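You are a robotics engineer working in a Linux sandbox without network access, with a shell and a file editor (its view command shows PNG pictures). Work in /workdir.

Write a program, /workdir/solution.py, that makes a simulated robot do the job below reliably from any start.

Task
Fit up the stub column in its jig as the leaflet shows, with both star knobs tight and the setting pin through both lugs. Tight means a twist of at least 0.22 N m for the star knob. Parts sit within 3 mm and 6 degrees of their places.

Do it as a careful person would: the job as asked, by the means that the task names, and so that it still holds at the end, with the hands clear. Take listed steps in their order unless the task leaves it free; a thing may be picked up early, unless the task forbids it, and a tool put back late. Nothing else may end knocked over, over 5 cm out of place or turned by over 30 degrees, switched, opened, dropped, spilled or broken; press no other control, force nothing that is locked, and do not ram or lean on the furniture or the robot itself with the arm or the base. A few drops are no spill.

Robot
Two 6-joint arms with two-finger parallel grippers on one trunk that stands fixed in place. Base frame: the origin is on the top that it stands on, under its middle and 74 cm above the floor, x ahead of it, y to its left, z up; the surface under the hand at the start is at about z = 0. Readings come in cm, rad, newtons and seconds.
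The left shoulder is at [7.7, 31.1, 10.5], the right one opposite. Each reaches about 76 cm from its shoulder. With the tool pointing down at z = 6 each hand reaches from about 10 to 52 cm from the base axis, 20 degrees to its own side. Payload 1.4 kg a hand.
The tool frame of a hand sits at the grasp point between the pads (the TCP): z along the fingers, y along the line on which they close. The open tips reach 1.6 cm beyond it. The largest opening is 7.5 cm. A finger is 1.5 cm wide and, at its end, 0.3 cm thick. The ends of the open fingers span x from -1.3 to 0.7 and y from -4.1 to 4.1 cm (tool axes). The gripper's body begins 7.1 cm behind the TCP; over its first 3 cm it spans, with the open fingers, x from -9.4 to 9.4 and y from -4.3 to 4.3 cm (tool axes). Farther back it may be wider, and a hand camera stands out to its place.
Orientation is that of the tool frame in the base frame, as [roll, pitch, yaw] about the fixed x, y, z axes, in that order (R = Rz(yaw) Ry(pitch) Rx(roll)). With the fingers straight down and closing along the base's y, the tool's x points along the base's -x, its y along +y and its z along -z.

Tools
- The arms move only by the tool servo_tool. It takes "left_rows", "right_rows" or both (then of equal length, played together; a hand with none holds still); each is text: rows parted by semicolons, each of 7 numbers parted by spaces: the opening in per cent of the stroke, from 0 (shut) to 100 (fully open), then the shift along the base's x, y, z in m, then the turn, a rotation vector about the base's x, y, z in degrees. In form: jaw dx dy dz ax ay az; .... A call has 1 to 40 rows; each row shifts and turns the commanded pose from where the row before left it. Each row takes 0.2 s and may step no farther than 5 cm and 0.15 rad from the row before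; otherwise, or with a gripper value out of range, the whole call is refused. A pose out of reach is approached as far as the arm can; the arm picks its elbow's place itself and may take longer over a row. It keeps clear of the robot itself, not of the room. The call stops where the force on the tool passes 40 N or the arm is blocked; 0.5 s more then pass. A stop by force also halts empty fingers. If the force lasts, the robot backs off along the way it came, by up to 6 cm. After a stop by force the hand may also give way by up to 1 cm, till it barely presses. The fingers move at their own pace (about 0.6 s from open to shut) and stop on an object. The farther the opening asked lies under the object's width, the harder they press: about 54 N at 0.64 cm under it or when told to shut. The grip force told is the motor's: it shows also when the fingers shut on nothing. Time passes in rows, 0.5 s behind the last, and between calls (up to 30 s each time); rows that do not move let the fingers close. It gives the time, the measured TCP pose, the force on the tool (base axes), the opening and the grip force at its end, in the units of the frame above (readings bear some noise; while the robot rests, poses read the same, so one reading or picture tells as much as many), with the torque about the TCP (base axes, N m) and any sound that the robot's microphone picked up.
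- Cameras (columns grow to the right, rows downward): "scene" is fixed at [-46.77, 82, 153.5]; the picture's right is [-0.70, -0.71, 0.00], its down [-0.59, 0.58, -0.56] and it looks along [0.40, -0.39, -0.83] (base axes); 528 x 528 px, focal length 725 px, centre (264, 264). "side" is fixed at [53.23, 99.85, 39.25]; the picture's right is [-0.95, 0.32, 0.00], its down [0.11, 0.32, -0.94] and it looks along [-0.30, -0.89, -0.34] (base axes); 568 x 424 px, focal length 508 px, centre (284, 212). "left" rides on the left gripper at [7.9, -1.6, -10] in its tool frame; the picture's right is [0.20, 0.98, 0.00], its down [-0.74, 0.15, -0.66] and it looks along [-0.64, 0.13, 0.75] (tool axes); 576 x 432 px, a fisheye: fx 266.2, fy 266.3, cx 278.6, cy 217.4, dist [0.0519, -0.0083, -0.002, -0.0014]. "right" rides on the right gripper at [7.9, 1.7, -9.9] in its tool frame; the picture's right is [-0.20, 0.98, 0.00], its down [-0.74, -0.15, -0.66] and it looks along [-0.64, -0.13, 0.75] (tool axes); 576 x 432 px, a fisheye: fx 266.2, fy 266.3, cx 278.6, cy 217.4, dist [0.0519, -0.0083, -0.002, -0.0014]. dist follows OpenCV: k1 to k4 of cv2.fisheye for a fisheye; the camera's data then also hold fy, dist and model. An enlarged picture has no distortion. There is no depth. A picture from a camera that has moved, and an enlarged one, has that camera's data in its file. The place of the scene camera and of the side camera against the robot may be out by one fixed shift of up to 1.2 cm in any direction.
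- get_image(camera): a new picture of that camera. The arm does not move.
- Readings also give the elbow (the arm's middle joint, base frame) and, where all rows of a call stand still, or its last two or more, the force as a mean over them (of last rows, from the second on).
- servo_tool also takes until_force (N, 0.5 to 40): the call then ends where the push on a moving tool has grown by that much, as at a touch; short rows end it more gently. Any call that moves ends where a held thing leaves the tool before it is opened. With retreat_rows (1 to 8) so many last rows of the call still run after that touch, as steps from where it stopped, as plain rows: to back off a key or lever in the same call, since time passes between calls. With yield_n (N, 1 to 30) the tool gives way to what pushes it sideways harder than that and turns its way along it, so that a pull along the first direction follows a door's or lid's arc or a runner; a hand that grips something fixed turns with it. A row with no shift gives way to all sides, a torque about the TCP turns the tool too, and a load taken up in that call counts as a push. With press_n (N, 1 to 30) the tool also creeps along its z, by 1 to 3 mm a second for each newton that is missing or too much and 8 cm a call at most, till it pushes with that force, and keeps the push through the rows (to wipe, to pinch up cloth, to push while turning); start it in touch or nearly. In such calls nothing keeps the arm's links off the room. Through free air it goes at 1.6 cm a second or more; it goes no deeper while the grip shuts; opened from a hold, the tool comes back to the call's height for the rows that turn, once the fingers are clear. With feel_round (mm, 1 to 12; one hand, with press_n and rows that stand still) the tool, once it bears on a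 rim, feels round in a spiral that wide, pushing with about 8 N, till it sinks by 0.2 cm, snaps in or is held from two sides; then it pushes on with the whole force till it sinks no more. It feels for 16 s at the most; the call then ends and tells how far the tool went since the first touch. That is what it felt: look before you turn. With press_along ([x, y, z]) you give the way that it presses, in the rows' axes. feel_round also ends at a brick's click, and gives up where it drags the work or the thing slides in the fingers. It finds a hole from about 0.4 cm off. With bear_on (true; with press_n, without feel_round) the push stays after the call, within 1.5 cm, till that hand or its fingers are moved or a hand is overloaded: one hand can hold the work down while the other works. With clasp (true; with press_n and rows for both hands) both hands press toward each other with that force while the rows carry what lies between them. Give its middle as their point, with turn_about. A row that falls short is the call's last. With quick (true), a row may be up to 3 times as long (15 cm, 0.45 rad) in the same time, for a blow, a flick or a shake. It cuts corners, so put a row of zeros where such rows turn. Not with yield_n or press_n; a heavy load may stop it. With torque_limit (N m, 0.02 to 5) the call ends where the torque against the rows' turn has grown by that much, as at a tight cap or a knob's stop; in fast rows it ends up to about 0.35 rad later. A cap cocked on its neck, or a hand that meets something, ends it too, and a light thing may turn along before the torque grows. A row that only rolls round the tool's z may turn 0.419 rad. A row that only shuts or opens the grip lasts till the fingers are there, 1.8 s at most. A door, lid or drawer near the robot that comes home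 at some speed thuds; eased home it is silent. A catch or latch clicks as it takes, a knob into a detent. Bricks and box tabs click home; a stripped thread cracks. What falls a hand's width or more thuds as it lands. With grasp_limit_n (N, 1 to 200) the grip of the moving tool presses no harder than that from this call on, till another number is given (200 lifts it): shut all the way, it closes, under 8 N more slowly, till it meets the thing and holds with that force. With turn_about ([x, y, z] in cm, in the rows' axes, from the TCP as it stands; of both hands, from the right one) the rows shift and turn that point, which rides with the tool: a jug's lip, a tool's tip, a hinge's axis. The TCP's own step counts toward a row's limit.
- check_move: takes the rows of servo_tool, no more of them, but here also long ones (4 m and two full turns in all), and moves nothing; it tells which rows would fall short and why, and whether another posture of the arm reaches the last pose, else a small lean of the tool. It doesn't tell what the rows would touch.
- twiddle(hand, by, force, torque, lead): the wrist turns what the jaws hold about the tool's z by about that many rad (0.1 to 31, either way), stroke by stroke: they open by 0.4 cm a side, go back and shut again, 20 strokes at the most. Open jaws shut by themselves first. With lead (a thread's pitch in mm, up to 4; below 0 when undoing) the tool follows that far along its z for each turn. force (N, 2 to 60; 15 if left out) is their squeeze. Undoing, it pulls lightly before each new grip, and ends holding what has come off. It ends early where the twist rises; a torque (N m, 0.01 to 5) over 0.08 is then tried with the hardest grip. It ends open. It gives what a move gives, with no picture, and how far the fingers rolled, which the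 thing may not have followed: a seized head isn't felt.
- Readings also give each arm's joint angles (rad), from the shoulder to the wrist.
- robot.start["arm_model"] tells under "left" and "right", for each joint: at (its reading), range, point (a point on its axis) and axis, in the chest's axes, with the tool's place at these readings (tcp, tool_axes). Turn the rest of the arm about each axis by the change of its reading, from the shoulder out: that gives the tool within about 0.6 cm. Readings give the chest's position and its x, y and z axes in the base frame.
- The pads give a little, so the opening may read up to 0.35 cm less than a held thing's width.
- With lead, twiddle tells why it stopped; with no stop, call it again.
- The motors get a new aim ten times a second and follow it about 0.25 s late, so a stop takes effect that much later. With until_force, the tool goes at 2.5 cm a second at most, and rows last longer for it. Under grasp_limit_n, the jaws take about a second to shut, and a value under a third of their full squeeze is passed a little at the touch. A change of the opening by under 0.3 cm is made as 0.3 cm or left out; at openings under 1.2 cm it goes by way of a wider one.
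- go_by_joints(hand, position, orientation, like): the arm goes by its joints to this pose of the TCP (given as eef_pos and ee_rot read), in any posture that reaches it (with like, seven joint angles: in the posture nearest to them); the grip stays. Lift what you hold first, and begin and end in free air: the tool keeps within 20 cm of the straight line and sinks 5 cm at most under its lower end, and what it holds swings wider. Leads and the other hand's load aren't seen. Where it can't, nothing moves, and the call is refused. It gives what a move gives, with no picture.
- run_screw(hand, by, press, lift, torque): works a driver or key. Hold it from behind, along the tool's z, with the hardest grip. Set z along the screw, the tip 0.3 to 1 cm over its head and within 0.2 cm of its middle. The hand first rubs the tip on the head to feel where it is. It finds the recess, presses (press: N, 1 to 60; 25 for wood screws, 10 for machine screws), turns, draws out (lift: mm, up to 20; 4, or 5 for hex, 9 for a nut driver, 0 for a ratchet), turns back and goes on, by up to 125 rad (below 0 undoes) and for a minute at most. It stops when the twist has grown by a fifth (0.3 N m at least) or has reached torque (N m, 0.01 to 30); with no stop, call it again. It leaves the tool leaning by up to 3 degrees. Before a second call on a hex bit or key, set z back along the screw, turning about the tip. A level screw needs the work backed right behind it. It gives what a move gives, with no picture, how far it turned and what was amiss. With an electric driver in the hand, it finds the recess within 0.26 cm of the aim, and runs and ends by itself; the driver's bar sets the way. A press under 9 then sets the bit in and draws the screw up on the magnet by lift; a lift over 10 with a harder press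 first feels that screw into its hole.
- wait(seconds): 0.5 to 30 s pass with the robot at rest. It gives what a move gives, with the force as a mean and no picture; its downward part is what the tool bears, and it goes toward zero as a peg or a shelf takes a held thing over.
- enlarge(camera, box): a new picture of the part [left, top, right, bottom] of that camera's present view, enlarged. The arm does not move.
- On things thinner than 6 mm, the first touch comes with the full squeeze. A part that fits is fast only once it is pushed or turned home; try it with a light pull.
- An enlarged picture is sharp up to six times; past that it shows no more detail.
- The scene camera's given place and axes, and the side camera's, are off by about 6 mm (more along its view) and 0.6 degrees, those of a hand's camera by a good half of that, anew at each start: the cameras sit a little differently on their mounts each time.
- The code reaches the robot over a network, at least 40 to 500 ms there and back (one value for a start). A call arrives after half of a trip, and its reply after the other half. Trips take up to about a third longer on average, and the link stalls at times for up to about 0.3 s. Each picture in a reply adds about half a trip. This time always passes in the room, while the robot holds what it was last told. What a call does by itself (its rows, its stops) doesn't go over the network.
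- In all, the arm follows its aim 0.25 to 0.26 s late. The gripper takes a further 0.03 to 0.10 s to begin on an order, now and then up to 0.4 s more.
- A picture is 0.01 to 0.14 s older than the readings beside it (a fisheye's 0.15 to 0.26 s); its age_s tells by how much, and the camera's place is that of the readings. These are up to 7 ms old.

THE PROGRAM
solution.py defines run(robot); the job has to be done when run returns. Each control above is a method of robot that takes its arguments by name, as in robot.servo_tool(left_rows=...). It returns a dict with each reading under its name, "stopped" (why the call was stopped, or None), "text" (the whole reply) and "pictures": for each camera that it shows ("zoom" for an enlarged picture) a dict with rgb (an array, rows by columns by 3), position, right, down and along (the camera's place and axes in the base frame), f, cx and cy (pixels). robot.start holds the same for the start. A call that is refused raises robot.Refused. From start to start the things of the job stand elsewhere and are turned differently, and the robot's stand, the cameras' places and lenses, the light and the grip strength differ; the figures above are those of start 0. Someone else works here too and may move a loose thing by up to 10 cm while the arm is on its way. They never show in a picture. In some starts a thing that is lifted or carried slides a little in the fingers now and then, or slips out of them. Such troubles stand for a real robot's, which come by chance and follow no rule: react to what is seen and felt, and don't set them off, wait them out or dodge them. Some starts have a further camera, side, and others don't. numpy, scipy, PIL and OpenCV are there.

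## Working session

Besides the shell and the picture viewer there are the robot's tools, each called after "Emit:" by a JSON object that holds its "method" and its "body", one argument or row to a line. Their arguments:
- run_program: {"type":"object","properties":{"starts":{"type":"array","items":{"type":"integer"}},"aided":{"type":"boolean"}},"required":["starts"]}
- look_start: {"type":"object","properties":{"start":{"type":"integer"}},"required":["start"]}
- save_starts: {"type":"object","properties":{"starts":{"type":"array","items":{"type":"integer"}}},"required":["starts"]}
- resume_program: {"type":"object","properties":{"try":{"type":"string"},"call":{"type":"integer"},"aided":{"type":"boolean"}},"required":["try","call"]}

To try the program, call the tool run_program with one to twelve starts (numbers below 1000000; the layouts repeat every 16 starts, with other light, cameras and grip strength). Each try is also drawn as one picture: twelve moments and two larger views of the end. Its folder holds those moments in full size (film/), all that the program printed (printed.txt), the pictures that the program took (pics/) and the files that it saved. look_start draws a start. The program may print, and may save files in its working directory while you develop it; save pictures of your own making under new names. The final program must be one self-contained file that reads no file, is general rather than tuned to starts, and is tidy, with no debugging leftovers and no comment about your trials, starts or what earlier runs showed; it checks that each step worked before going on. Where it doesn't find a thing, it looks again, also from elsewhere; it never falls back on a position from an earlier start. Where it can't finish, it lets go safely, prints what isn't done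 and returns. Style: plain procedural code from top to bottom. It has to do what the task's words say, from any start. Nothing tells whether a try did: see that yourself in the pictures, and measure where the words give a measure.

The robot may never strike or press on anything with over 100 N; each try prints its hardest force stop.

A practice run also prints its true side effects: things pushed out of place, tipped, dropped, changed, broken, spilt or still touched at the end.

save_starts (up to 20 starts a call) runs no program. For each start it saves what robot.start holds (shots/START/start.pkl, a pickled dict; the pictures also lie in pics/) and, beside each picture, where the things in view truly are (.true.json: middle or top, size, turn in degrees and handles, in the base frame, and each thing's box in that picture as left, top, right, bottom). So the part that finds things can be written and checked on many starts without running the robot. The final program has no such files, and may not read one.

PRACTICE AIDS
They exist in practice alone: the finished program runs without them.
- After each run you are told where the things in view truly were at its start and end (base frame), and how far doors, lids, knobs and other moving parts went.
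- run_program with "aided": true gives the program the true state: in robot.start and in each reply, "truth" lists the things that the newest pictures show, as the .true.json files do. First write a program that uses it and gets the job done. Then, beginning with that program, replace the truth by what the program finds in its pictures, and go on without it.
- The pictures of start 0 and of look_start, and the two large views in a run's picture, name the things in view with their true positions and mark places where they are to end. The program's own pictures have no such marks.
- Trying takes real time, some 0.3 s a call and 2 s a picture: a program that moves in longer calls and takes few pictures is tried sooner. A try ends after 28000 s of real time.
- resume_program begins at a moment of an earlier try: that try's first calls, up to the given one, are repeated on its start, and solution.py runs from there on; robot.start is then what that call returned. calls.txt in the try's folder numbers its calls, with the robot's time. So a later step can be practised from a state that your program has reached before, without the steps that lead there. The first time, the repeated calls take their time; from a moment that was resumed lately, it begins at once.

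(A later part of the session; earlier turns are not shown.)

```bash
cd /workdir/dev; cat arm.py see.py
```

```text
from parts import *

# ---------------------------------------------------------------- keeping clear
# The cell is a dict: the robot, its newest readings, the things (a scene) and each hand's calibration and load.

STROKE = 7.5
STAND = [block(0, 0, 11, 11, 0, 9), block(-3, 0, 9, 9, 9, 30), block(-8, 0, 14, 16, 30, 80)] + [
    b for side in BOTH for b in (block(6, 30 * side, 8.5, 8.5, 0, 14), block(5.5, 30 * side, 8.5, 21, 0, 1))]
ARM_BALLS = {1: [(0, 0, 0, 5.5), (0, 0, 5, 5), (0, 0, 10, 4.3), (0, 0, 16, 4.3), (0, 0, 21, 4.3)],
             2: [(0, 0, 0, 5.2), (5, 0, 5, 4.6), (11, 0, 6, 4), (17, 0, 6, 4), (24.5, 0, 6, 4.6)],
             3: [(0, 0, -7.4, 4.6), (4, 0, -7.4, 3.6), (-4, 0, -7.4, 3.6)]}


class Trouble(Exception):
    """A step did not work."""


def other(hand):
    return 'right' if hand == 'left' else 'left'


def kind_of(name):
    return name.split()[0]


def hand_balls(hand, opening):
    """Balls, as x, y, z and radius in the tool frame, that wrap the gripper and its camera."""
    z = np.r_[np.arange(1.6, -2, -0.45), -2.6, -3.4, -4.4, -5.4]
    front, back, inner, outer = (np.interp(z, *np.array(FINGER).T[[0, k]]) for k in range(1, 5))
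    front = np.maximum(front, 0.5)
    balls = [np.c_[x, side * (opening / 2 + y), z, 0 * z] for side in BOTH
             for x, y in ((front, inner), (front, outer), (back, inner), (back, inner + 0.3), ((front + back) / 2, outer * 0.8))]
    balls.append([(x, y, -7.4, 1.1) for x in np.linspace(-8.5, 0, 6) for y in np.linspace(-4, 4, 6)])
    balls.append([(0, side * (opening / 2 + 1.7), -6.8, 1.1) for side in BOTH])
    balls.append([(-4.4, 0, z, 3.6) for z in (-11, -14, -17)])
    balls.append([(x, -SIDE[hand] * (0.2 * x), z, r) for x, z, r in ((1, -11, 1.8), (3.5, -11, 1.5), (5.8, -11, 1.6), (8.3, -10.5, 2.1))])
    return np.vstack(balls)


def thing_balls(kind, M):
    points = []
    for frame, half in BLOCKS[kind]:
        grid = np.meshgrid(*(np.linspace(-h, h, int(np.ceil(h / 0.8)) + 1) for h in half))
        grid = np.stack(grid, -1).reshape(-1, 3)
        points.append(apply(M @ frame, grid[(np.abs(grid) > half - 1e-6).sum(1) > 1]))
    points = np.vstack(points)
    return np.c_[points, np.zeros(len(points))]


def carried(frames, balls):
    balls = np.asarray(balls, float)
    centres = balls[:, :3] @ frames[:, :3, :3].transpose(0, 2, 1) + frames[:, None, :3, 3]
    return np.concatenate([centres, np.tile(balls[:, 3:], (len(frames), 1, 1))], 2)


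def joints_read(cell, hand):
    a, side = cell['now'][hand + '_joint angles'], SIDE[hand]
    return np.array([-a[0] * side, a[1], a[3], a[4], (a[5] - np.pi / 2) * side, a[6] * side])


def joints_now(cell, hand):
    return joints_read(cell, hand) + cell[hand]['offsets']


def tool_now(cell, hand):
    """Where the tool truly is: the readings, with the joints' offsets and what the last look added."""
    arm, q, drift = cell[hand], joints_read(cell, hand), cell[hand]['drift']
    tool = tool_read(cell['now'], hand) @ inverse(links(DRAWN[hand], q)[-1]) @ links(arm, q + arm['offsets'])[-1]
    return pose(tool[:3, 3] + drift[:3, 3], drift[:3, :3] @ tool[:3, :3])


def hand_blocks(hand, opening, tool):
    """Blocks that wrap a gripper and its camera."""
    blocks = [block(-4.3, 0, 10.6, 10.4, -9, -6.3, tool), block(-4.4, 0, 7.2, 7.2, -20, -9, tool), block(5, -SIDE[hand], 11, 5, -13, -8.4, tool)]
    for low, high in itertools.pairwise((-6.3, -4.6, -3.1, -1.8, -0.7, 0.2, 1, 1.8)):
        back, outer = (np.interp(0.7 * low + 0.3 * high, *np.array(FINGER).T[[0, k]]) for k in (2, 4))
        blocks += [block((0.45 + back) / 2, side * (opening + outer) / 2, 0.45 - back, outer, low, high, tool) for side in BOTH]
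    return blocks


def arm_blocks(cell, hand, q):
    frames = links(cell[hand], q)
    return [block(0, 0, 10, 10, -5, 31, frames[1]), block(11, 0, 36, 10, -4, 11, frames[2]),
            block(0, 0, 15, 10, -12, 4, frames[3])] + hand_blocks(hand, cell['now'][hand + '_grip_width'], frames[6])


def obstacles(cell, hand=None, without=()):
    """The blocks round an arm; if its hand is named, those of the other arm and its load are among them."""
    things = cell['things']
    blocks = STAND + cell['unseen'] + (arm_blocks(cell, other(hand), joints_now(cell, other(hand))) if hand else [])
    for name in things:
        if name not in (*without, *SIDE) and things[name]['parent'] not in ([hand] if hand else SIDE):
            M = placed(things, name)
            blocks = blocks + [(M @ frame, half) for frame, half in BLOCKS[kind_of(name)]]
    return blocks


def gaps_to(frame, half, points):
    """How far points are outside a block, given by its frame and its half sizes."""
    outside = np.abs((points - frame[:3, 3]) @ frame[:3, :3]) - half
    return np.linalg.norm(np.maximum(outside, 0), axis=-1) + np.minimum(outside.max(-1), 0)


def clearance(cell, hand, q, balls, blocks):
    """The least gap, for each row of joint angles, between the arm and the table, the blocks and itself."""
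    frames = links(cell[hand], np.atleast_2d(q))
    limbs = np.concatenate([carried(frames[k], b) for k, b in ARM_BALLS.items()], 1)
    gripper = carried(frames[-1], balls)
    own = gripper[:, (balls[:, 3] > 0) & (balls[:, 3] < 3)][:, :, None] - limbs[:, None, :10] * (1, 1, 1, -1)
    least = (np.linalg.norm(own[..., :3], axis=3) - own[..., 3]).min((1, 2), initial=9) + 2
    everything = np.concatenate([limbs[:, 5:], gripper], 1)
    centres, radii = everything[..., :3], everything[..., 3]
    least = np.minimum(least, (centres[..., 2] - radii).min(1))
    for frame, half in blocks:
        if half.max() > 7 or gaps_to(frame, half, frames[-1][:, :3, 3]).min() < 25:
            least = np.minimum(least, (gaps_to(frame, half, centres) - radii).min(1))
    return least


def leeway(arm, q):
    """How far the nearest joint, or its reading, is from its limit."""
    if q is None:
        return -1.0
    both = np.array([q, q - arm['offsets']])
    return np.minimum(both - LOWEST, HIGHEST - both).min()


def load_balls(cell, hand):
    balls = [hand_balls(hand, cell['now'][hand + '_grip_width'])]
    for name, thing in cell['things'].items():
        if thing['parent'] == hand:
            balls.append(thing_balls(kind_of(name), thing['at']))
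    return np.vstack(balls)


def between(a, b, step=0.04):
    return np.linspace(a, b, int(np.abs(b - a).max() / step) + 2)


def route(cell, hand, goal):
    """Joint angles to pass through, so that the arm and its load stay clear on the way to the goal.
    Random paths grow from both ends till two can be joined; the berth is lessened where none can."""
    start, balls, blocks = joints_now(cell, hand), load_balls(cell, hand), obstacles(cell, hand)
    ends, rng = np.array([start, goal]), np.random.default_rng(len(cell['failures']))
    places, gaps = links(cell[hand], ends)[-1][:, :3, 3], clearance(cell, hand, ends, balls, blocks)

    def free(a, b):
        for step in (0.2, 0.03):
            q = between(a, b, step)
            away = np.linalg.norm(links(cell[hand], q)[-1][:, None, :3, 3] - places, axis=2)
            if (clearance(cell, hand, q, balls, blocks) < np.minimum(berth, (gaps - 0.15 + 0.06 * berth * away).min(1))).any():
                return False
        return True

    def length(path):
        return np.linalg.norm(np.diff(path, axis=0), axis=1).sum()

    for berth in (2.5, 1.6, 1.0):
        if free(start, goal):
            return [start, goal]
        trees, found = ([[start]], [[goal]]), []
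        for count in range(500):
            side = count % 2
            path = trees[side][int(len(trees[side]) * rng.random() ** 2)]
            step = rng.normal(size=6) * (0.3, 0.25, 0.3, 0.3, 0.3, 0.4) + rng.random() * np.array([0, -0.6, 0, 0.1, 0, 0])
            q = np.clip(path[-1] + rng.uniform(0.1, 0.7 + count / 500) * step, LOWEST + 0.15, HIGHEST - 0.15)
            if q[2] > 0.4 and free(path[-1], q):
                trees[side].append(path + [q])
                joins = sorted((path + [q] + rest[::-1] for rest in trees[1 - side]), key=length)
                found += [join[::1 - 2 * side] for join in joins[:3] if free(q, join[len(path) + 1])]
            if len(found) > 5 or found and count > 150:
                break
        if found:
            path = min(found, key=length)
            for k in range(len(path) - 2, 0, -1):
                if free(path[k - 1], path[k + 1]):
                    del path[k]
            return path
    raise Trouble(f'the {hand} arm has no clear way')


# ---------------------------------------------------------------- moving

def step_between(a, b):
    """The shift, and the turn about the TCP, from one pose to another, in the base's axes."""
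    return np.r_[b[:3, 3] - a[:3, 3], Rotation.from_matrix(b[:3, :3] @ a[:3, :3].T).as_rotvec()]


def servo(cell, hand, steps, **options):
    jaw = 100 * cell[hand]['jaw'] / STROKE
    rows = [' '.join(f'{v:.5f}' for v in (jaw, *step[:3] / 100, *np.degrees(step[3:]))) for step in np.array(steps, float)]
    for first in range(0, len(rows), 40):
        cell['now'] = cell['robot'].servo_tool(**{hand + '_rows': ';'.join(rows[first:first + 40])}, **options)
        if cell['now']['stopped']:
            note('STOP', hand, cell['now']['stopped'], cell['now'][hand + '_wrist_force'], cell['now'][hand + '_eef_pos'])
            break
    cell['things'][hand]['at'] = tool_now(cell, hand)
    return cell['now']['stopped']


def eased(count):
    """From 0 to 1 in so many gentle steps, and one more to come to rest."""
    t = np.r_[np.linspace(0, 1, count + 1), 1]
    return t * t * (3 - 2 * t)


def travel(cell, hand, goal):
    """Goes through free air to these joint angles."""
    if leeway(cell[hand], goal) < -0.01:
        raise Trouble(f'the {hand} arm falls short')
    cell[hand]['drift'] = np.eye(4)
    path = np.array(route(cell, hand, goal)) - cell[hand]['offsets']
    # The arm sags more as it stretches, so each leg is short and begins from a new reading.
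    legs = [np.linspace(a, b, int(np.abs(b - a)[1:3].max() / 0.5) + 2)[1:] for a, b in zip(path, path[1:])]
    for stop in np.vstack(legs):
        start = joints_read(cell, hand)
        tools = links(DRAWN[hand], np.linspace(start, stop, 21))[-1]
        pace = np.abs([step_between(a, b) for a, b in zip(tools, tools[1:])])
        count = int(30 * max(np.linalg.norm(pace[:, :3], axis=1).max() / 3.5, np.linalg.norm(pace[:, 3:], axis=1).max() / 0.13)) + 3
        tools = links(DRAWN[hand], start + eased(count)[:, None] * (stop - start))[-1]
        if servo(cell, hand, [step_between(a, b) for a, b in zip(tools, tools[1:])]):
            raise Trouble(f'the {hand} arm was stopped on its way')
    reach = np.linalg.norm(tool_now(cell, hand)[:2, 3] - DRAWN[hand]['foot'][:2])
    cell[hand]['drift'] = shift(z=-0.015 * max(reach - 30, 0))


def come_to_rest(cell, hand):
    for count in range(8):
        before = cell['now'][hand + '_eef_pos']
        cell['now'] = cell['robot'].wait(seconds=0.5)
        if np.linalg.norm(np.subtract(cell['now'][hand + '_eef_pos'], before)) < 0.04:
            break
        note('   swings', np.subtract(cell['now'][hand + '_eef_pos'], before))
    cell['things'][hand]['at'] = tool_now(cell, hand)


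def step_to(cell, hand, tool):
    """The step of the readings that takes the true tool to this pose."""
    step = step_between(tool_now(cell, hand), tool)
    read, true = jacobian(DRAWN[hand], joints_read(cell, hand)), jacobian(cell[hand], joints_now(cell, hand))
    weights = np.array([1, 1, 1, 20, 20, 20])
    A = true * weights[:, None]
    return step + (read - true) @ np.linalg.solve(A.T @ A + 0.5 * np.eye(6), A.T @ (step * weights))


def glide(cell, hand, tool, speed=1.0, **options):
    """Goes straight to a pose close by, by so many cm a row."""
    step = step_to(cell, hand, tool)
    count = int(1.5 * max(np.linalg.norm(step[:3]) / speed, np.linalg.norm(step[3:]) / 0.06)) + 1
    return servo(cell, hand, np.diff(eased(count))[:, None] * step, **options)


def sweep(cell, hand, tools, **options):
    """Moves the tool as from each of these poses to the next."""
    drift = cell[hand]['drift']
    q = [joints_for(cell[hand], pose(M[:3, 3] - drift[:3, 3], drift[:3, :3].T @ M[:3, :3])) for M in tools]
    if any(angles is None for angles in q):
        raise Trouble(f'the {hand} arm falls short')
    tools = links(DRAWN[hand], np.array(q) - cell[hand]['offsets'])[-1]
    return servo(cell, hand, [step_between(a, b) for a, b in zip(tools, tools[1:])] + [np.zeros(6)], **options)


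def rise(cell, hand, height, rows=3):
    return servo(cell, hand, np.outer(np.diff(eased(rows)), (0, 0, height, 0, 0, 0)))


def miss(cell, hand, tool, point=(0, 0, 0)):
    """How far, in cm and degrees, a point of the tool is from where this pose would put it."""
    step = step_between(tool_now(cell, hand) @ shift(*point), tool @ shift(*point))
    return np.linalg.norm(step[:3]), np.degrees(np.linalg.norm(step[3:]))


def settle(cell, hand, tool, within=0.1, point=(0, 0, 0), tries=6):
    """Nudges the tool until it rests at the pose in spite of the joints' friction; eases off if something is in its way."""
    start, sent = tool_read(cell['now'], hand), np.zeros(6)
    for _ in range(tries):
        far, turned = miss(cell, hand, tool, point)
        step = step_to(cell, hand, tool)
        if far < within and turned < 0.2 + 6 * within or servo(cell, hand, np.outer([0.5, 0.4, 0, 0], step)):
            return
        sent += 0.9 * step
        lost = sent - step_between(start, tool_read(cell['now'], hand))
        if np.linalg.norm(lost[:3]) > 0.75:
            note('   held up', lost)
            servo(cell, hand, np.outer([-0.4, -0.3, 0], lost))
            return


def open_to(cell, hand, opening, **options):
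    cell[hand]['jaw'] = float(np.clip(opening, 0, STROKE))
    servo(cell, hand, np.zeros((3, 6)), **options)
    return cell['now'][hand + '_grip_width']
from arm import *

# ---------------------------------------------------------------- looking

def new_cell(robot):
    cell = {'robot': robot, 'now': robot.start, 'things': {}, 'views': [], 'done': {}, 'failures': [],
            'unseen': [block(55, 0, 90, 200, 0, 11), block(70, 0, 40, 200, 0, 30)]}
    for hand in SIDE:
        lens = robot.start['pictures'][hand]
        cell[hand] = {'foot': DRAWN[hand]['foot'], 'pads': DRAWN[hand]['pads'] + (-0.2, 0, 0.22), 'offsets': np.zeros(6),
                      'first joints': joints_read(cell, hand), 'drift': np.eye(4), 'jaw': STROKE, 'lens': lens,
                      'mount': inverse(tool_read(robot.start, hand)) @ camera_pose(lens),
                      'mount doubt': doubt(0.4, 0.4, 0.6, 0.3, 0.3, 0.3)}
        cell['things'][hand] = node(None, tool_now(cell, hand))
    return cell


def wide_picture(cell, hand):
    come_to_rest(cell, hand)
    return cell['robot'].get_image(camera=hand)['pictures'][hand]


def close_picture(cell, hand, points):
    """An enlarged picture round points that are given in the camera's frame."""
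    lens = cell[hand]['lens']
    size = np.array(lens['rgb'].shape[1::-1])
    pixels = project(lens, points)
    low = np.clip(pixels.min(0) - 8, (60, 0), size - (120, 60))
    high = np.clip(pixels.max(0) + 8, low + 50, size - (60, 0))
    return cell['robot'].enlarge(camera=hand, box=[int(v) for v in (*low, *high)])['pictures']['zoom']


def share(n):
    """The part of a node's edges that the last fit found."""
    return n['matched'] / max(n['expected'], 10)


def calibrate_mount(cell, hand):
    """Finds the camera's true place on the gripper from the fingers' outline."""
    arm, opening = cell[hand], cell['now'][hand + '_grip_width']
    tips = [(0, side * (opening / 2 + 1.2), z) for side in BOTH for z in (2, -2)]
    picture = close_picture(cell, hand, apply(inverse(arm['mount']), tips))
    scene = {'camera': node(None, arm['mount'], root=arm['mount doubt']), 'fingers': node(None, np.eye(4), fingers_mesh(opening))}
    search(scene, 'camera', picture, 'camera')
    fit(scene, [(picture, 'camera')], (8, 5, 3, 2))
    note('mount', hand, share(scene['fingers']), apply(inverse(placed(scene, 'camera')), (0, 0, 0)))
    if share(scene['fingers']) > 0.3:
        arm['mount'] = placed(scene, 'camera')
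        arm['mount doubt'] = np.linalg.cholesky(scene['camera']['covariance'] + doubt(0.02, 0.02, 0.04, 0.02, 0.02, 0.02) ** 2)


def viewpoint(cell, hand, target, distance, roll=None, sides=None):
    """The cost and the joint angles of a pose from which the hand's camera sees a point from about that far,
    from above or from one of these sides."""
    rng, now = np.random.default_rng(len(cell['views'])), joints_now(cell, hand)
    choices = []
    for _ in range(1200):
        slant = abs(rng.normal(0, 30)) if sides is None else rng.uniform(0, 70)
        far, aside = distance * rng.uniform(0.8, 1.25), rng.uniform((-32, -18), (-6, 18))
        eye = pose(target) @ turn('zxz', (rng.uniform(0, 360), 180 - slant, rng.uniform(0, 360))) @ shift(z=-far)
        q = joints_for(cell[hand], eye @ turn('xy', aside) @ inverse(cell[hand]['mount']))
        if leeway(cell[hand], q) > 0.12 and q[2] > 0.5:
            cost = slant / 25 if sides is None else 4 * np.arccos((-sides @ eye[:3, 2]).max())
            cost += 4 * abs(np.log(far / distance)) + (0.25 * np.abs(q - now).sum() if roll is None else abs(q[5] - roll))
            choices.append((cost, q))
    balls, blocks = load_balls(cell, hand), obstacles(cell)
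    for cost, q in sorted(choices, key=lambda choice: choice[0]):
        if clearance(cell, hand, q, balls, blocks)[0] > 3:
            return cost, q
    return np.inf, None


def view(cell, target, distance, hands=SIDE, roll=None, sides=None):
    """Has the handier arm look at a point and keeps the picture; tells which hand that is, if any could."""
    _, q, hand = min(((*viewpoint(cell, hand, target, distance, roll, sides), hand) for hand in hands), key=lambda choice: choice[0])
    if q is None:
        return None
    park(cell, other(hand))
    travel(cell, hand, q)
    cell['views'].append({'hand': hand, 'picture': wide_picture(cell, hand), 'joints': joints_read(cell, hand),
                          'opening': cell['now'][hand + '_grip_width']})
    return hand


def tool_of(cell, seen):
    return links(cell[seen['hand']], seen['joints'] + cell[seen['hand']]['offsets'])[-1]


def park(cell, hand):
    goal = np.array([SIDE[hand] * 0.5, -0.35, 1.75, 1.2, 0, 0])
    if np.abs(joints_now(cell, hand) - goal).max() > 0.2:
        travel(cell, hand, goal)
```

```bash
cd /workdir/dev; cat find.py plan.py
```

```text
from see import *

# ---------------------------------------------------------------- finding things on the bench

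CELL = 0.4
GROUND = np.stack(np.meshgrid(np.arange(-4, 100, CELL), np.arange(-75, 95, CELL)), -1)

# What rides on the two trays, in their frames.
LOADS = {'rest': {'sole': shift(0, -5.25, 2), 'head': shift(0, 7.75, 2)},
         'holder': {**{f'gusset {k + 1}': flat(-4.25, 7.5 - 5 * k, 2, 180) for k in range(4)},
                    **{f'lug {k + 1}': shift(4.25, 7.5 - 5 * k, 2) for k in range(2)}, 'pin': shift(4.25, -5.5, 3.43)}}

# How a thing shows from above: its colour, at which heights, where, and the turn after which it looks the same.
SIGNS = {'jig': ('grey', [2], [oblong(0, 0, 19, 30)], 180),
         'leaflet': ('grey', [0.3], [oblong(1.2, 0, 2, 42)], 150),
         'rest': ('grey', [2.6], [oblong(0, -5.25, 13, 13), oblong(0, 7.75, 9.4, 5.6)], 360),
         'holder': ('brass', [3.45], [oblong(4.25, -5.5, 8.4, 1.2)], 360),
         'post': ('red', [1.5, 5, 8.5], [oblong(0, 0, 5, 5)], 90),
         'strap': ('black', [0.8], [oblong(0, 0, 7, 2.4)], 180),
         'knob': ('red', [2], [circle(0, 0, 1.8)], 7.5)}


def colour_maps(cell, seen):
    """Sorts a picture's pixels by how they differ from the bench's wood; 'clear' leaves out the gripper."""
    if 'colours' not in seen:
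        picture, mount = seen['picture'], cell[seen['hand']]['mount']
        height, width = picture['rgb'].shape[:2]
        clear = in_picture(picture, np.stack(np.meshgrid(np.arange(width), np.arange(height)), -1)).astype(np.uint8)
        for triangle in joined([fingers_mesh(seen['opening'], 0.15), PALM])['triangles']:
            rim = np.linspace(triangle, np.roll(triangle, -1, 0), 6).transpose(1, 0, 2).reshape(-1, 3)
            cv2.fillPoly(clear, [project(picture, apply(inverse(mount), rim)).astype(np.int32)], 0)
        r, g, b = np.log(cv2.GaussianBlur(picture['rgb'].astype(np.float32), (0, 0), 0.8) + 6).transpose(2, 0, 1)
        values = np.stack([r - g, g - b, g], -1)
        likely = (clear > 0) & (values[..., 1] > 0.2) & (values[..., 0] < 0.6) & (values[..., 2] > 4.1)
        red, yellow, light = (values - np.median(values[likely if likely.any() else clear > 0], 0)).transpose(2, 0, 1)
        grey = np.clip((-yellow - red - 0.2) / 0.2, 0, 1)
        maps = {'clear': clear, 'grey': grey, 'black': grey * np.clip((-light - 0.2) / 0.3, 0, 1),
                'wood': (np.abs(red) < 0.15) & (np.abs(yellow) < 0.15), 'red': np.clip((red - 0.25) / 0.2, 0, 1),
                'brass': np.clip((yellow - 0.3) / 0.3, 0, 1) * (red < 0.5)}
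        seen['colours'] = {colour: shown.astype(np.float16) for colour, shown in maps.items()}
    return seen['colours']


def plan_view(cell, views, colour, level):
    """The bench from above at one height: 1 where the views show the colour, -1 where not, 0 where unseen."""
    total, weight = 0, 1e-7
    for seen in views:
        P = apply(inverse(tool_of(cell, seen) @ cell[seen['hand']]['mount']), np.dstack([GROUND, np.full(GROUND.shape[:2], level)]))
        pixels = (project(seen['picture'], P) - 0.5).astype(np.float32)
        shown, clear = (cv2.remap(colour_maps(cell, seen)[key].astype(np.float32), pixels, None, cv2.INTER_LINEAR) for key in (colour, 'clear'))
        trust = clear * (P[..., 2] > 0) / np.linalg.norm(P, axis=2) ** 3
        total, weight = total + trust * (2 * shown - 1), weight + trust
    return (total / weight).astype(np.float32)


def bench_top(cell):
    """Which cells of the ground lie on the bench: the hull of its largest stretch of wood."""
    wood = cv2.morphologyEx((plan_view(cell, cell['views'], 'wood', 0) > 0.3).astype(np.uint8), cv2.MORPH_OPEN, np.ones((7, 7)))
    patches = [c for c in cv2.findContours(wood, cv2.RETR_EXTERNAL, cv2.CHAIN_APPROX_SIMPLE)[0] if cv2.contourArea(c) > 2000]
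    if not patches:
        return np.ones_like(wood)
    return cv2.fillConvexPoly(np.zeros_like(wood), cv2.convexHull(np.vstack(patches)), 1)


def taken(cell, without=()):
    """Which cells of the ground lie under the robot's stand or a known thing."""
    mask = np.zeros(GROUND.shape[:2], np.uint8)
    for frame, half in obstacles(dict(cell, unseen=[]), without=without):
        corners = apply(frame, np.array(list(itertools.product(BOTH, repeat=3))) * (half + 0.3))
        cv2.fillConvexPoly(mask, cv2.convexHull(((corners[:, :2] - GROUND[0, 0]) / CELL).round().astype(np.int32)), 1)
    return mask > 0


def candidates(cell, views, kind, count, without=()):
    """The poses at which the plan view is most like the thing's sign, each with its score."""
    colour, levels, patches, period = SIGNS[kind]
    plan = np.min([plan_view(cell, views, colour, level) for level in levels], 0)
    plan[taken(cell, without)] = -0.5
    half = int(np.abs(np.vstack(patches)).max() * 1.3 / CELL) + 6
    yaws, scores = np.arange(0, period, 3 if half > 40 else 7.5) - period // 2, []
    for yaw in yaws:
        inside = np.zeros((2 * half + 1, 2 * half + 1), np.uint8)
        for patch in patches:
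            cv2.fillPoly(inside, [np.round((patch @ turn('z', yaw)[:2, :2].T / CELL + half) * 16).astype(np.int32)], 1, shift=4)
        ring = cv2.dilate(inside, cv2.getStructuringElement(cv2.MORPH_ELLIPSE, (9, 9))) - inside
        if kind == 'leaflet':
            back, aside = ((np.indices(inside.shape).T - half) @ turn('z', yaw)[:2, :2] * CELL).T.transpose(0, 2, 1)
            ring = ring * (back < 1.5) * np.where(np.abs(aside) > 21, 8, 1)
        scores.append(cv2.filter2D(plan, -1, (inside / inside.sum() - ring / ring.sum()).astype(np.float32) / 2))
    scores, found = np.array(scores) * cv2.erode(cell['bench'], np.ones((9, 9)), borderValue=0), []
    for _ in range(count):
        k, row, column = np.unravel_index(scores.argmax(), scores.shape)
        found.append((flat(*GROUND[row, column], 0, yaws[k]), scores[k, row, column]))
        alike = np.abs(wrap(yaws - yaws[k], period)) < 91
        scores[alike, max(row - 8, 0):row + 9, max(column - 8, 0):column + 9] = -1
    return found


def scene_of(cell, hand, tool, opening, things, unsure):
    """The things, with the hand at a pose about as unsure as given, its fingers and its camera."""
    scene = {name: dict(n, u=np.zeros(6)) for name, n in things.items()}
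    scene[hand] = node(None, tool, root=unsure)
    scene['fingers'] = node(hand, np.eye(4), joined([fingers_mesh(opening, 0.05), PALM]), traced=False)
    scene['camera'] = node(hand, cell[hand]['mount'])
    return scene


def calibrate_joints(cell, jig):
    """Finds the joints' offsets and the jig's pose from all the views that show the jig."""
    sightings = []
    for seen in cell['views']:
        hand = seen['hand']
        if 'on jig' not in seen:
            scene = scene_of(cell, hand, tool_of(cell, seen), seen['opening'], {'jig': node(None, jig, MESH['jig'])}, doubt(1, 1, 0.6, 3, 3, 3))
            seen['on jig'] = None
            if len(outline(scene, seen['picture'], 'camera', 5)['own']) > 130:
                search(scene, hand, seen['picture'], 'camera')
                fit(scene, [(seen['picture'], 'camera')], (6, 4, 3, 2))
                note('jig view', hand, share(scene['jig']), scene['jig']['expected'])
                if share(scene['jig']) > 0.45:
                    spread = 4 * scene[hand]['covariance'] + doubt(0.07, 0.07, 0.07, 0.15, 0.15, 0.15) ** 2
                    seen['on jig'] = inverse(jig) @ placed(scene, hand), np.linalg.inv(np.linalg.cholesky(spread))
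        if seen['on jig']:
            sightings.append((hand, seen['joints'], *seen['on jig']))

    def arms(x):
        """The readings are true where a hand starts, so the offsets go with a shift of the arm's foot."""
        for hand, part in zip(SIDE, x[3:].reshape(2, 9)):
            offsets, q = np.radians(part[:6]), cell[hand]['first joints']
            ends = links(DRAWN[hand], np.array([q, q + offsets]))[-1][:, :3, 3]
            yield hand, dict(cell[hand], offsets=offsets, foot=DRAWN[hand]['foot'] + ends[0] - ends[1] + part[6:])

    def misses(x):
        arm, M = dict(arms(x)), jig @ flat(x[0], x[1], 0, x[2])
        rows = [weight @ to_twist(inverse(M @ tool) @ links(arm[hand], q + arm[hand]['offsets'])[-1]) for hand, q, tool, weight in sightings]
        return np.concatenate(rows + [x / np.r_[5, 5, 5, np.tile([0.35, 0.8, 2, 4, 1.2, 2.5, 0.12, 0.12, 0.2], 2)]])

    x = least_squares(misses, np.zeros(21), loss='soft_l1').x
    cell.update(arms(x))
    note('offsets', x[3:], 'rms', np.sqrt(np.mean(misses(x) ** 2)), 'jig', (jig @ flat(x[0], x[1], 0, x[2]))[:2, 3], yaw_of(jig) + x[2])
    return jig @ flat(x[0], x[1], 0, x[2]), {hand: sum(s[0] == hand for s in sightings) for hand in SIDE}


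def group(cell, name, M):
    """The nodes of a thing at a pose, with what it still bears."""
    nodes = {name: node(None, M, MESH[kind_of(name)])}
    return nodes | {part: dict(node(name, at, MESH[kind_of(part)]), home=at) for part, at in LOADS.get(name, {}).items() if part not in cell['things']}


def confirm(cell, views, name, M):
    """Fits a candidate to the two views that show most of it; gives its pose and the share of its edges found."""
    scenes = []
    for seen in views:
        scene = scene_of(cell, seen['hand'], tool_of(cell, seen), seen['opening'], group(cell, name, M), doubt(0.2, 0.2, 0.2, 0.3, 0.3, 0.3))
        scenes.append((len(outline(scene, seen['picture'], 'camera', 3)['own']), scene, seen['picture']))
    results = [(M, 0.0)]
    for count, scene, picture in sorted(scenes, key=lambda entry: -entry[0])[:2]:
        if count > 15:
            scene[name]['root'] = doubt(0.8, 0.8, yaw={'knob': 20, 'post': 25, 'strap': 6}.get(kind_of(name), 2.5))
            search(scene, name, picture, 'camera', count=500)
            fit(scene, [(picture, 'camera')], (4, 3, 2), 3)
            nodes = [scene[part] for part in group(cell, name, M)]
            results.append((placed(scene, name), sum(n['matched'] for n in nodes) / max(sum(n['expected'] for n in nodes), 15)))
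    return max(results, key=lambda result: result[1])


def locate(cell, name, views):
    """Enters a thing among the known ones if the views show it; tells whether they do."""
    found = []
    for M, score in candidates(cell, views, kind_of(name), 3):
        if score > 0.35:
            M, edges = confirm(cell, views, name, M)
            found += [(score * edges, M)] if edges > 0.4 else []
    note('locate', name, [(round(float(s), 2), M[:2, 3]) for s, M in found])
    if found:
        cell['things'].update(group(cell, name, max(found, key=lambda entry: entry[0])[1]))
    return bool(found)


def survey(cell):
    """Calibrates both arms on the jig and finds every thing on the bench."""
    for hand in SIDE:
        glide(cell, hand, shift(-2, 0, 5) @ tool_now(cell, hand) @ turn('y', -12), 2)
        park(cell, hand)
    for spots in ([(32, 14), (32, -4)], [(40, 30), (40, -25)], [(22, 0), (22, 10)]):
        for hand, spot in zip(SIDE, spots):
            view(cell, (*spot, 0), 36, [hand])
            calibrate_mount(cell, hand)
        cell['bench'] = bench_top(cell)
        jig, score = candidates(cell, cell['views'], 'jig', 1)[0]
        if score > 0.55:
            break
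    else:
        raise Trouble('the jig was not found')
    for hand, spots in zip(SIDE, ([(24, 48), (46, 52), (62, 40)], [(24, -14), (46, -22), (34, -42)])):
        for roll, distance in ((1.4, 30), (0.0, 26), (-1.2, 30), (0.0, 38)):
            view(cell, jig[:3, 3] + (0, 4 * SIDE[hand], 2), distance, [hand], roll * SIDE[hand])
        for spot in spots:
            view(cell, (*spot, 0), 36, [hand])
        calibrate_mount(cell, hand)
    jig, counts = calibrate_joints(cell, jig)
    if min(counts.values()) < 2:
        raise Trouble('the arms could not be calibrated on the jig')
    cell['things'].update(group(cell, 'jig', jig))
    missing = ['rest', 'holder', 'leaflet', 'post', 'strap 1', 'strap 2', 'knob 1', 'knob 2']
    for spots in ([], [(30, 70), (50, 0)], [(12, 50), (12, -8)], [(50, 25), (58, -35)], [(15, 18), (15, -50)], [(60, 65), (35, 5)]):
        for hand, spot in zip(SIDE, spots):
            view(cell, (*spot, 0), 33, [hand])
        cell['bench'] = bench_top(cell)
        missing = [name for name in missing if not locate(cell, name, cell['views'])]
        if not missing:
            cell['unseen'] = []
            return
    raise Trouble('not found: ' + ', '.join(missing))
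from find import *

# ---------------------------------------------------------------- choosing hands and grips

def sine(degrees):
    return np.sin(np.radians(degrees))


def toe(lean):
    """How far the lowest corner of a leaning finger lies under the middle of its end."""
    return max(0.5 * sine(lean), -0.76 * sine(lean))


def grip(kind, end, heading, lean, width, spare, cost, skews=()):
    """A way to hold a thing: the middle of the fingers' ends in the thing's frame, and the hand's slant.
    Its exits are the moves, along the fingers or straight up, that take the fingers clear of the thing.
    Its skews are turns that a thing on the bare bench may be left to make as the fingers shut."""
    tool, exits = aimed(end, heading, lean) @ shift(z=-1.6), []
    fingers = hand_balls('left', 0)[:, :3] * (1, 0, 1)
    for way in [(0, 0, -1)] + [tool[2, :3]] * (lean != 0):
        shifts = np.outer(np.arange(1.5, 9, 0.25), way)
        points = apply(tool, fingers + shifts[:, None])
        gaps = np.min([gaps_to(frame, half, points).min(1) for frame, half in BLOCKS[kind]], 0)
        exits.append(pose(shifts[np.argmax(gaps > 1.1)]))
    if abs(lean) < 15:
        exits.append(exits[-1] @ shift(z=1.6) @ turn('y', -9) @ shift(z=-1.6))
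    return {'tool': tool, 'lean': lean, 'exits': exits, 'width': width, 'opening': min(width + 2 * spare, STROKE), 'cost': cost,
            'skews': [pose(end) @ turn('z', a) @ inverse(pose(end)) for a in skews], 'slack': 0.0}


GRIPS = {
    'sole': [grip('sole', (-0.3 + 0.5 * sine(a), side * 4.525, 0.23 + toe(a)), 0, a, 3.95, 0.8, a / 8) for a in (0, 10, 20, 30) for side in BOTH],
    'head': [grip('head', (-0.4 + 1.2 * sine(a), 0, -0.45 + toe(a)), 0, a, 5.6, 0.7, a / 30) for a in (0, 12, 24, 36, 45)]
    + [grip('head', (-0.4 + 0.5 * sine(a), 0, 0.23 + toe(a)), 0, a, 5.6, 0.7, 5 + a / 8) for a in (-15, 0, 15, 30)],
    'strap': [grip('strap', (-0.4 + sine(a), 0, 0.28 + toe(a)), 0, a, 2.4, 0.7, abs(a) / 30) for a in (-30, -15, 0, 12, 24, 34, 42)]
    + [grip('strap', (x, 0, 0.22 + toe(a)), 0, a, 2.4, 1.2, 4, (-24, -12, 12, 24)) for x, a in ((-2.2, 46), (0, 40), (1, -36))]
    + [grip('strap', (0, -0.4 + 0.5 * sine(a), 0.28 + toe(a)), 90, a, 7.0, 0.3, 6 + abs(a) / 30) for a in (-36, -18, 0, 20, 40)],
    'knob': [grip('knob', (0.9 * sine(a), 0, 0.5), 0, a, 3.3, 0.95, abs(a) / 30) for a in (-28, -14, 0, 12, 24, 36, 44)],
    'post': [grip('post', (x, 0, z), 0, a, 5.0, 1.0, abs(a - 15) / 30) for x, z, a in
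             ((-0.6, 6.8, 0), (0, 6.8, 15), (0.6, 6.8, 30), (1.1, 6.8, 45), (1.3, 7.0, 60))]
    + [grip('post', (x, 0, z), 0, a, 5.0, 1.25, 3 - 2 * x, (-24, -12, 12, 24)) for x, z, a in ((0.2, 7.6, 70), (-0.5, 9.1, 78), (-1.2, 9.2, 76))],
    'gusset': [grip('gusset', (-0.85, 0, 2.7), 180, a, 0.6, 0.6, abs(a - 45) / 15) for a in (38, 45, 54)]
    + [grip('gusset', (-0.9, 0, 2.7), 180, a, 0.6, 0.6, 0.5 + abs(a) / 30) for a in (-24, -12, 0, 12, 24)]
    + [grip('gusset', (-0.6, 0, 3.2), 0, a, 0.6, 0.6, 1 + abs(a) / 15) for a in (-20, -10, 0)]
    + [grip('gusset', (x, 0, z), 0, a, 0.6, 0.6, 2 + a / 10) for x, z, a in ((0.1, 2.6, 7), (0.6, 1.8, 11))],
    'lug': [grip('lug', (-0.5 + 1.8 * sine(a), 0, 1.6 + 0.6 * sine(a)), 0, a, 0.6, 0.5, abs(a) / 45) for a in (-15, 0, 15, 30, 45)]
    + [grip('lug', (0, 0, 3.0), 0, a, 0.6, 0.5, a / 30) for a in (52, 58)],
    'pin': [grip('pin', (x, 0, -0.55), 0, a, 1.2, 0.5, abs(a - 45) / 20) for x, a in ((-3.6, 32), (-3.4, 45), (-3.3, 56))]
    + [grip('pin', (-3.4, 0, -0.55), 180, a, 1.2, 0.5, 1.5) for a in (0, -15, -30)]
    + [grip('pin', (-3.2, 0, toe(a) - 0.37), 0, a, 1.2, 0.5, 6) for a in (30, 42)]
    + [grip('pin', (-3.3, 0, toe(a) - 0.37), 180, a, 1.2, 0.5, 6) for a in (0, -15, -30)]}
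GRIPS['post'] += [grip('post', apply(turn('z', 90) @ g['tool'], (0, 0, 1.6)), 90, g['lean'], 5.0, g['opening'] / 2 - 2.5, g['cost'],
                       (-24, -12, 12, 24) if g['skews'] else ()) for g in GRIPS['post']]

# The turns that leave a thing looking the same.
ALIKE = {kind: [turn('z', a) for a in range(0, 360, step)] for kind, step in
         {'sole': 90, 'head': 180, 'strap': 180, 'knob': 60, 'post': 180, 'gusset': 360, 'lug': 180}.items()}
ALIKE['pin'] = [turn('xz', (roll, a)) for a in (0, 180) for roll in (0, -15, 15, -30, 30, -45, 45, -60, 60)]

# How high a thing's frame is when it stands on the bench, and how far it is lifted to be clear of its place.
FOOT = {'sole': 0, 'head': 0, 'strap': 0, 'knob': 0, 'post': 0, 'gusset': 0.56, 'lug': 0.56}
LIFT = {'sole': 3.2, 'head': 2.2, 'strap': 3.3, 'knob': 2.6, 'post': 2.4, 'gusset': 2.4, 'lug': 2.0, 'pin': 2.0}


def station(parent, at, **marks):
    return {'parent': parent, 'at': at, **marks}


GOALS = {'sole': [station('jig', shift(z=2))],
         'strap': [station('jig', flat(a * 4.5, a * 9, 2.6, 90)) for a in BOTH],
         'knob': [station('jig', shift(a * 4.5, a * 9, 3.6), strokes=(120,)) for a in BOTH],
         'post': [station('sole', turn('z', 90))],
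         'gusset': [station('sole', turn('z', a) @ shift(4.5, 0, 0.6)) for a in range(0, 360, 90)],
         'head': [station('post', shift(z=10))],
         'lug': [station('head', shift(0, a * 1.6, 0.6)) for a in BOTH],
         'pin': [station('head', flat(0, 0, 3.2, 90))]}


def where(cell, place):
    return placed(cell['things'], place['parent']) @ place['at']


def lifted(kind, place, M, more=0.0):
    """The pose from which a held thing goes to M at a station: a gusset keeps off the post, the pin comes endwise."""
    if kind == 'pin' and place['parent'] == 'head':
        return shift(z=0.4 * more) @ M @ shift(-place.get('endwise', 7.6) - 0.5 * more)
    height = (LIFT[kind] if place['parent'] else 1.2) + more
    return shift(z=height) @ M @ shift(0.2 * height * (kind == 'gusset' and place['parent'] == 'sole'))


def reach_cost(cell, hand, kind, place, g, way):
    """How awkward it is for an arm to serve a station by a grip, and the joint angles that it passes there."""
    M = where(cell, place) @ way['alike']
    tool = M @ g['tool']
    if way['stroke'] and tool[2, 2] > -0.89:
        return np.inf, None
    strokes = [M @ turn('z', -a) @ g['tool'] for a in np.arange(way['stroke'] + 15, 20, -45)]
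    q = [joints_for(cell[hand], passed) for passed in [tool, lifted(kind, place, M) @ g['tool'], tool @ way['exit']] + strokes]
    room = min(leeway(cell[hand], angles) for angles in q) + g['slack'] / 8
    if room < 0.03:
        return np.inf, None
    cost = g['cost'] / 2 + way['cost'] + 30 * (1 - way['exit'][2, 2]) + abs(tool[2, 1]) * (3 if place['parent'] == 'holder' else 1)
    cost += 0.12 / room + 0.12 / min(angles[2] - 0.2 for angles in q) ** 2 + 0.4 * abs(q[0][4]) + 0.2 * abs(q[0][5])
    if way['stroke']:
        cost += abs(g['lean']) / 8 + 3e4 / way['stroke'] ** 2 - 1.5
    return cost, np.vstack([np.linspace(q[0], end, 12)[[1, 6, 11]] for end in q[1:3]] + q[3:])


def crowding_cost(cell, hand, q, g, blocks):
    """Grows as the fingers, or with a wider berth the rest of the arm, come near to other things."""
    balls = np.unique(np.vstack([hand_balls(hand, g['opening']), hand_balls(hand, g['width'])]), axis=0)
    gap, berth = (clearance(cell, hand, q, balls[rows], blocks).min() + g['slack'] for rows in (balls[:, 3] == 0, balls[:, 3] > 0))
    return 0.2 / gap + 1.2 / (berth - 0.3) if gap > 0.05 and berth > 0.5 else np.inf


def ways_at(cell, name, place, holds, alikes=None):
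    """The best way in which each hold, a hand and a grip, can serve a station:
    its cost, the thing's like pose, the fingers' exit and, for a knob, the stroke."""
    kind, ways, blocks = kind_of(name), {}, obstacles(cell, without=[name])
    for k, (hand, g) in holds.items():
        skews = [(np.eye(4), 0)] + [(skew, 2 + abs(yaw_of(skew)) / 12) for skew in g['skews'] if place is cell['things'][name] and not alikes]
        tries = [{'alike': alike @ skew, 'cost': cost, 'exit': out, 'stroke': stroke} for alike in alikes or ALIKE[kind]
                 for skew, cost in skews for out in g['exits'] for stroke in place.get('strokes', (0,))]
        least = np.inf
        for cost, q, way in sorted(((*reach_cost(cell, hand, kind, place, g, way), way) for way in tries), key=lambda entry: entry[0])[:16]:
            if cost + 0.6 < least:
                cost += crowding_cost(cell, hand, q, g, blocks)
                if cost < least:
                    least, ways[k] = cost, dict(way, cost=cost)
    return ways


def cheapest(here, there):
    """The cost of the best single carry between two stations, and its hold."""
    return min(((here[k]['cost'] + there[k]['cost'], k) for k in here if k in there), default=(np.inf, None))


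def free_spots(cell, name, goal):
    """Stations on the bare bench, the handiest first."""
    kind = kind_of(name)
    if kind not in FOOT:
        return []
    room = cv2.distanceTransform((cell['bench'] * ~taken(cell, [name])).astype(np.uint8), cv2.DIST_L2, 5) * CELL
    spots = GROUND[::8, 32::8][room[::8, 32::8] > {'sole': 10.5, 'head': 6.5}.get(kind, 4.8)]
    reach = np.linalg.norm(spots[:, None] - [(6, 30), (6, -30)], axis=2).min(1)
    start, end = (np.linalg.norm(spots - where(cell, place)[:2, 3], axis=1) for place in (cell['things'][name], goal))
    chosen = []
    for spot in spots[np.argsort(end + 0.3 * start + 2 * np.maximum(22 - reach, 0))]:
        if len(chosen) < 70 and all(np.linalg.norm(spot - before) > 5 for before in chosen):
            chosen.append(spot)
    return [station(None, flat(*spot, FOOT[kind], yaw)) for spot in chosen for yaw in range(0, 360 // len(ALIKE[kind]), 30)]


def holds_of(grips):
    return dict(enumerate(itertools.product(SIDE, grips)))


def present_hold(cell, name):
    """The hand that holds a thing, and the grip as it truly is."""
    thing = cell['things'][name]
    return thing['parent'], dict(thing['grip'], tool=inverse(thing['at']), cost=0, slack=0.2)


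def choose(cell, name, goal, stops=None):
    """The first carry of the best way to the goal, straight or, if stops are given, by one of them or by the bare bench
    for a new grip: its cost, hand and grip, the way at the start, the station and the way there."""
    thing, kind = cell['things'][name], kind_of(name)
    holds = holds_of(GRIPS[kind])
    there = ways_at(cell, name, goal, holds)
    if thing['parent'] in SIDE:
        holds[-1], here = present_hold(cell, name), {-1: {'cost': 1}}
        there |= ways_at(cell, name, goal, {-1: holds[-1]})
    else:
        here = ways_at(cell, name, thing, holds)
    for k, way in (*here.items(), *there.items()):
        way['cost'] += 2.5 * cell['failures'].count((name, holds[k][0], holds[k][1]['lean']))
    direct, key = cheapest(here, there)
    best, place, ways = direct, goal, there
    if best > 9 and here and there and stops is not None:
        for count, stop in enumerate(stops + free_spots(cell, name, goal)):
            via = ways_at(cell, name, stop, {k: holds[k] for k in here})
            first, first_key = cheapest(here, via)
            if first < best:
                second, _ = cheapest(ways_at(cell, name, stop, {k: holds[k] for k in there if k >= 0}), there)
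                cost = first + second + (stop['parent'] is None) * FOOT[kind] * 3
                if cost < best and second < direct - 1:
                    best, key, place, ways = cost, first_key, stop, via
            if best < 9 + count / 8:
                break
    if key is None:
        return {'cost': np.inf}
    return {'cost': best, 'hand': holds[key][0], 'grip': holds[key][1], 'from': here[key], 'place': place, 'to': ways[key]}
```

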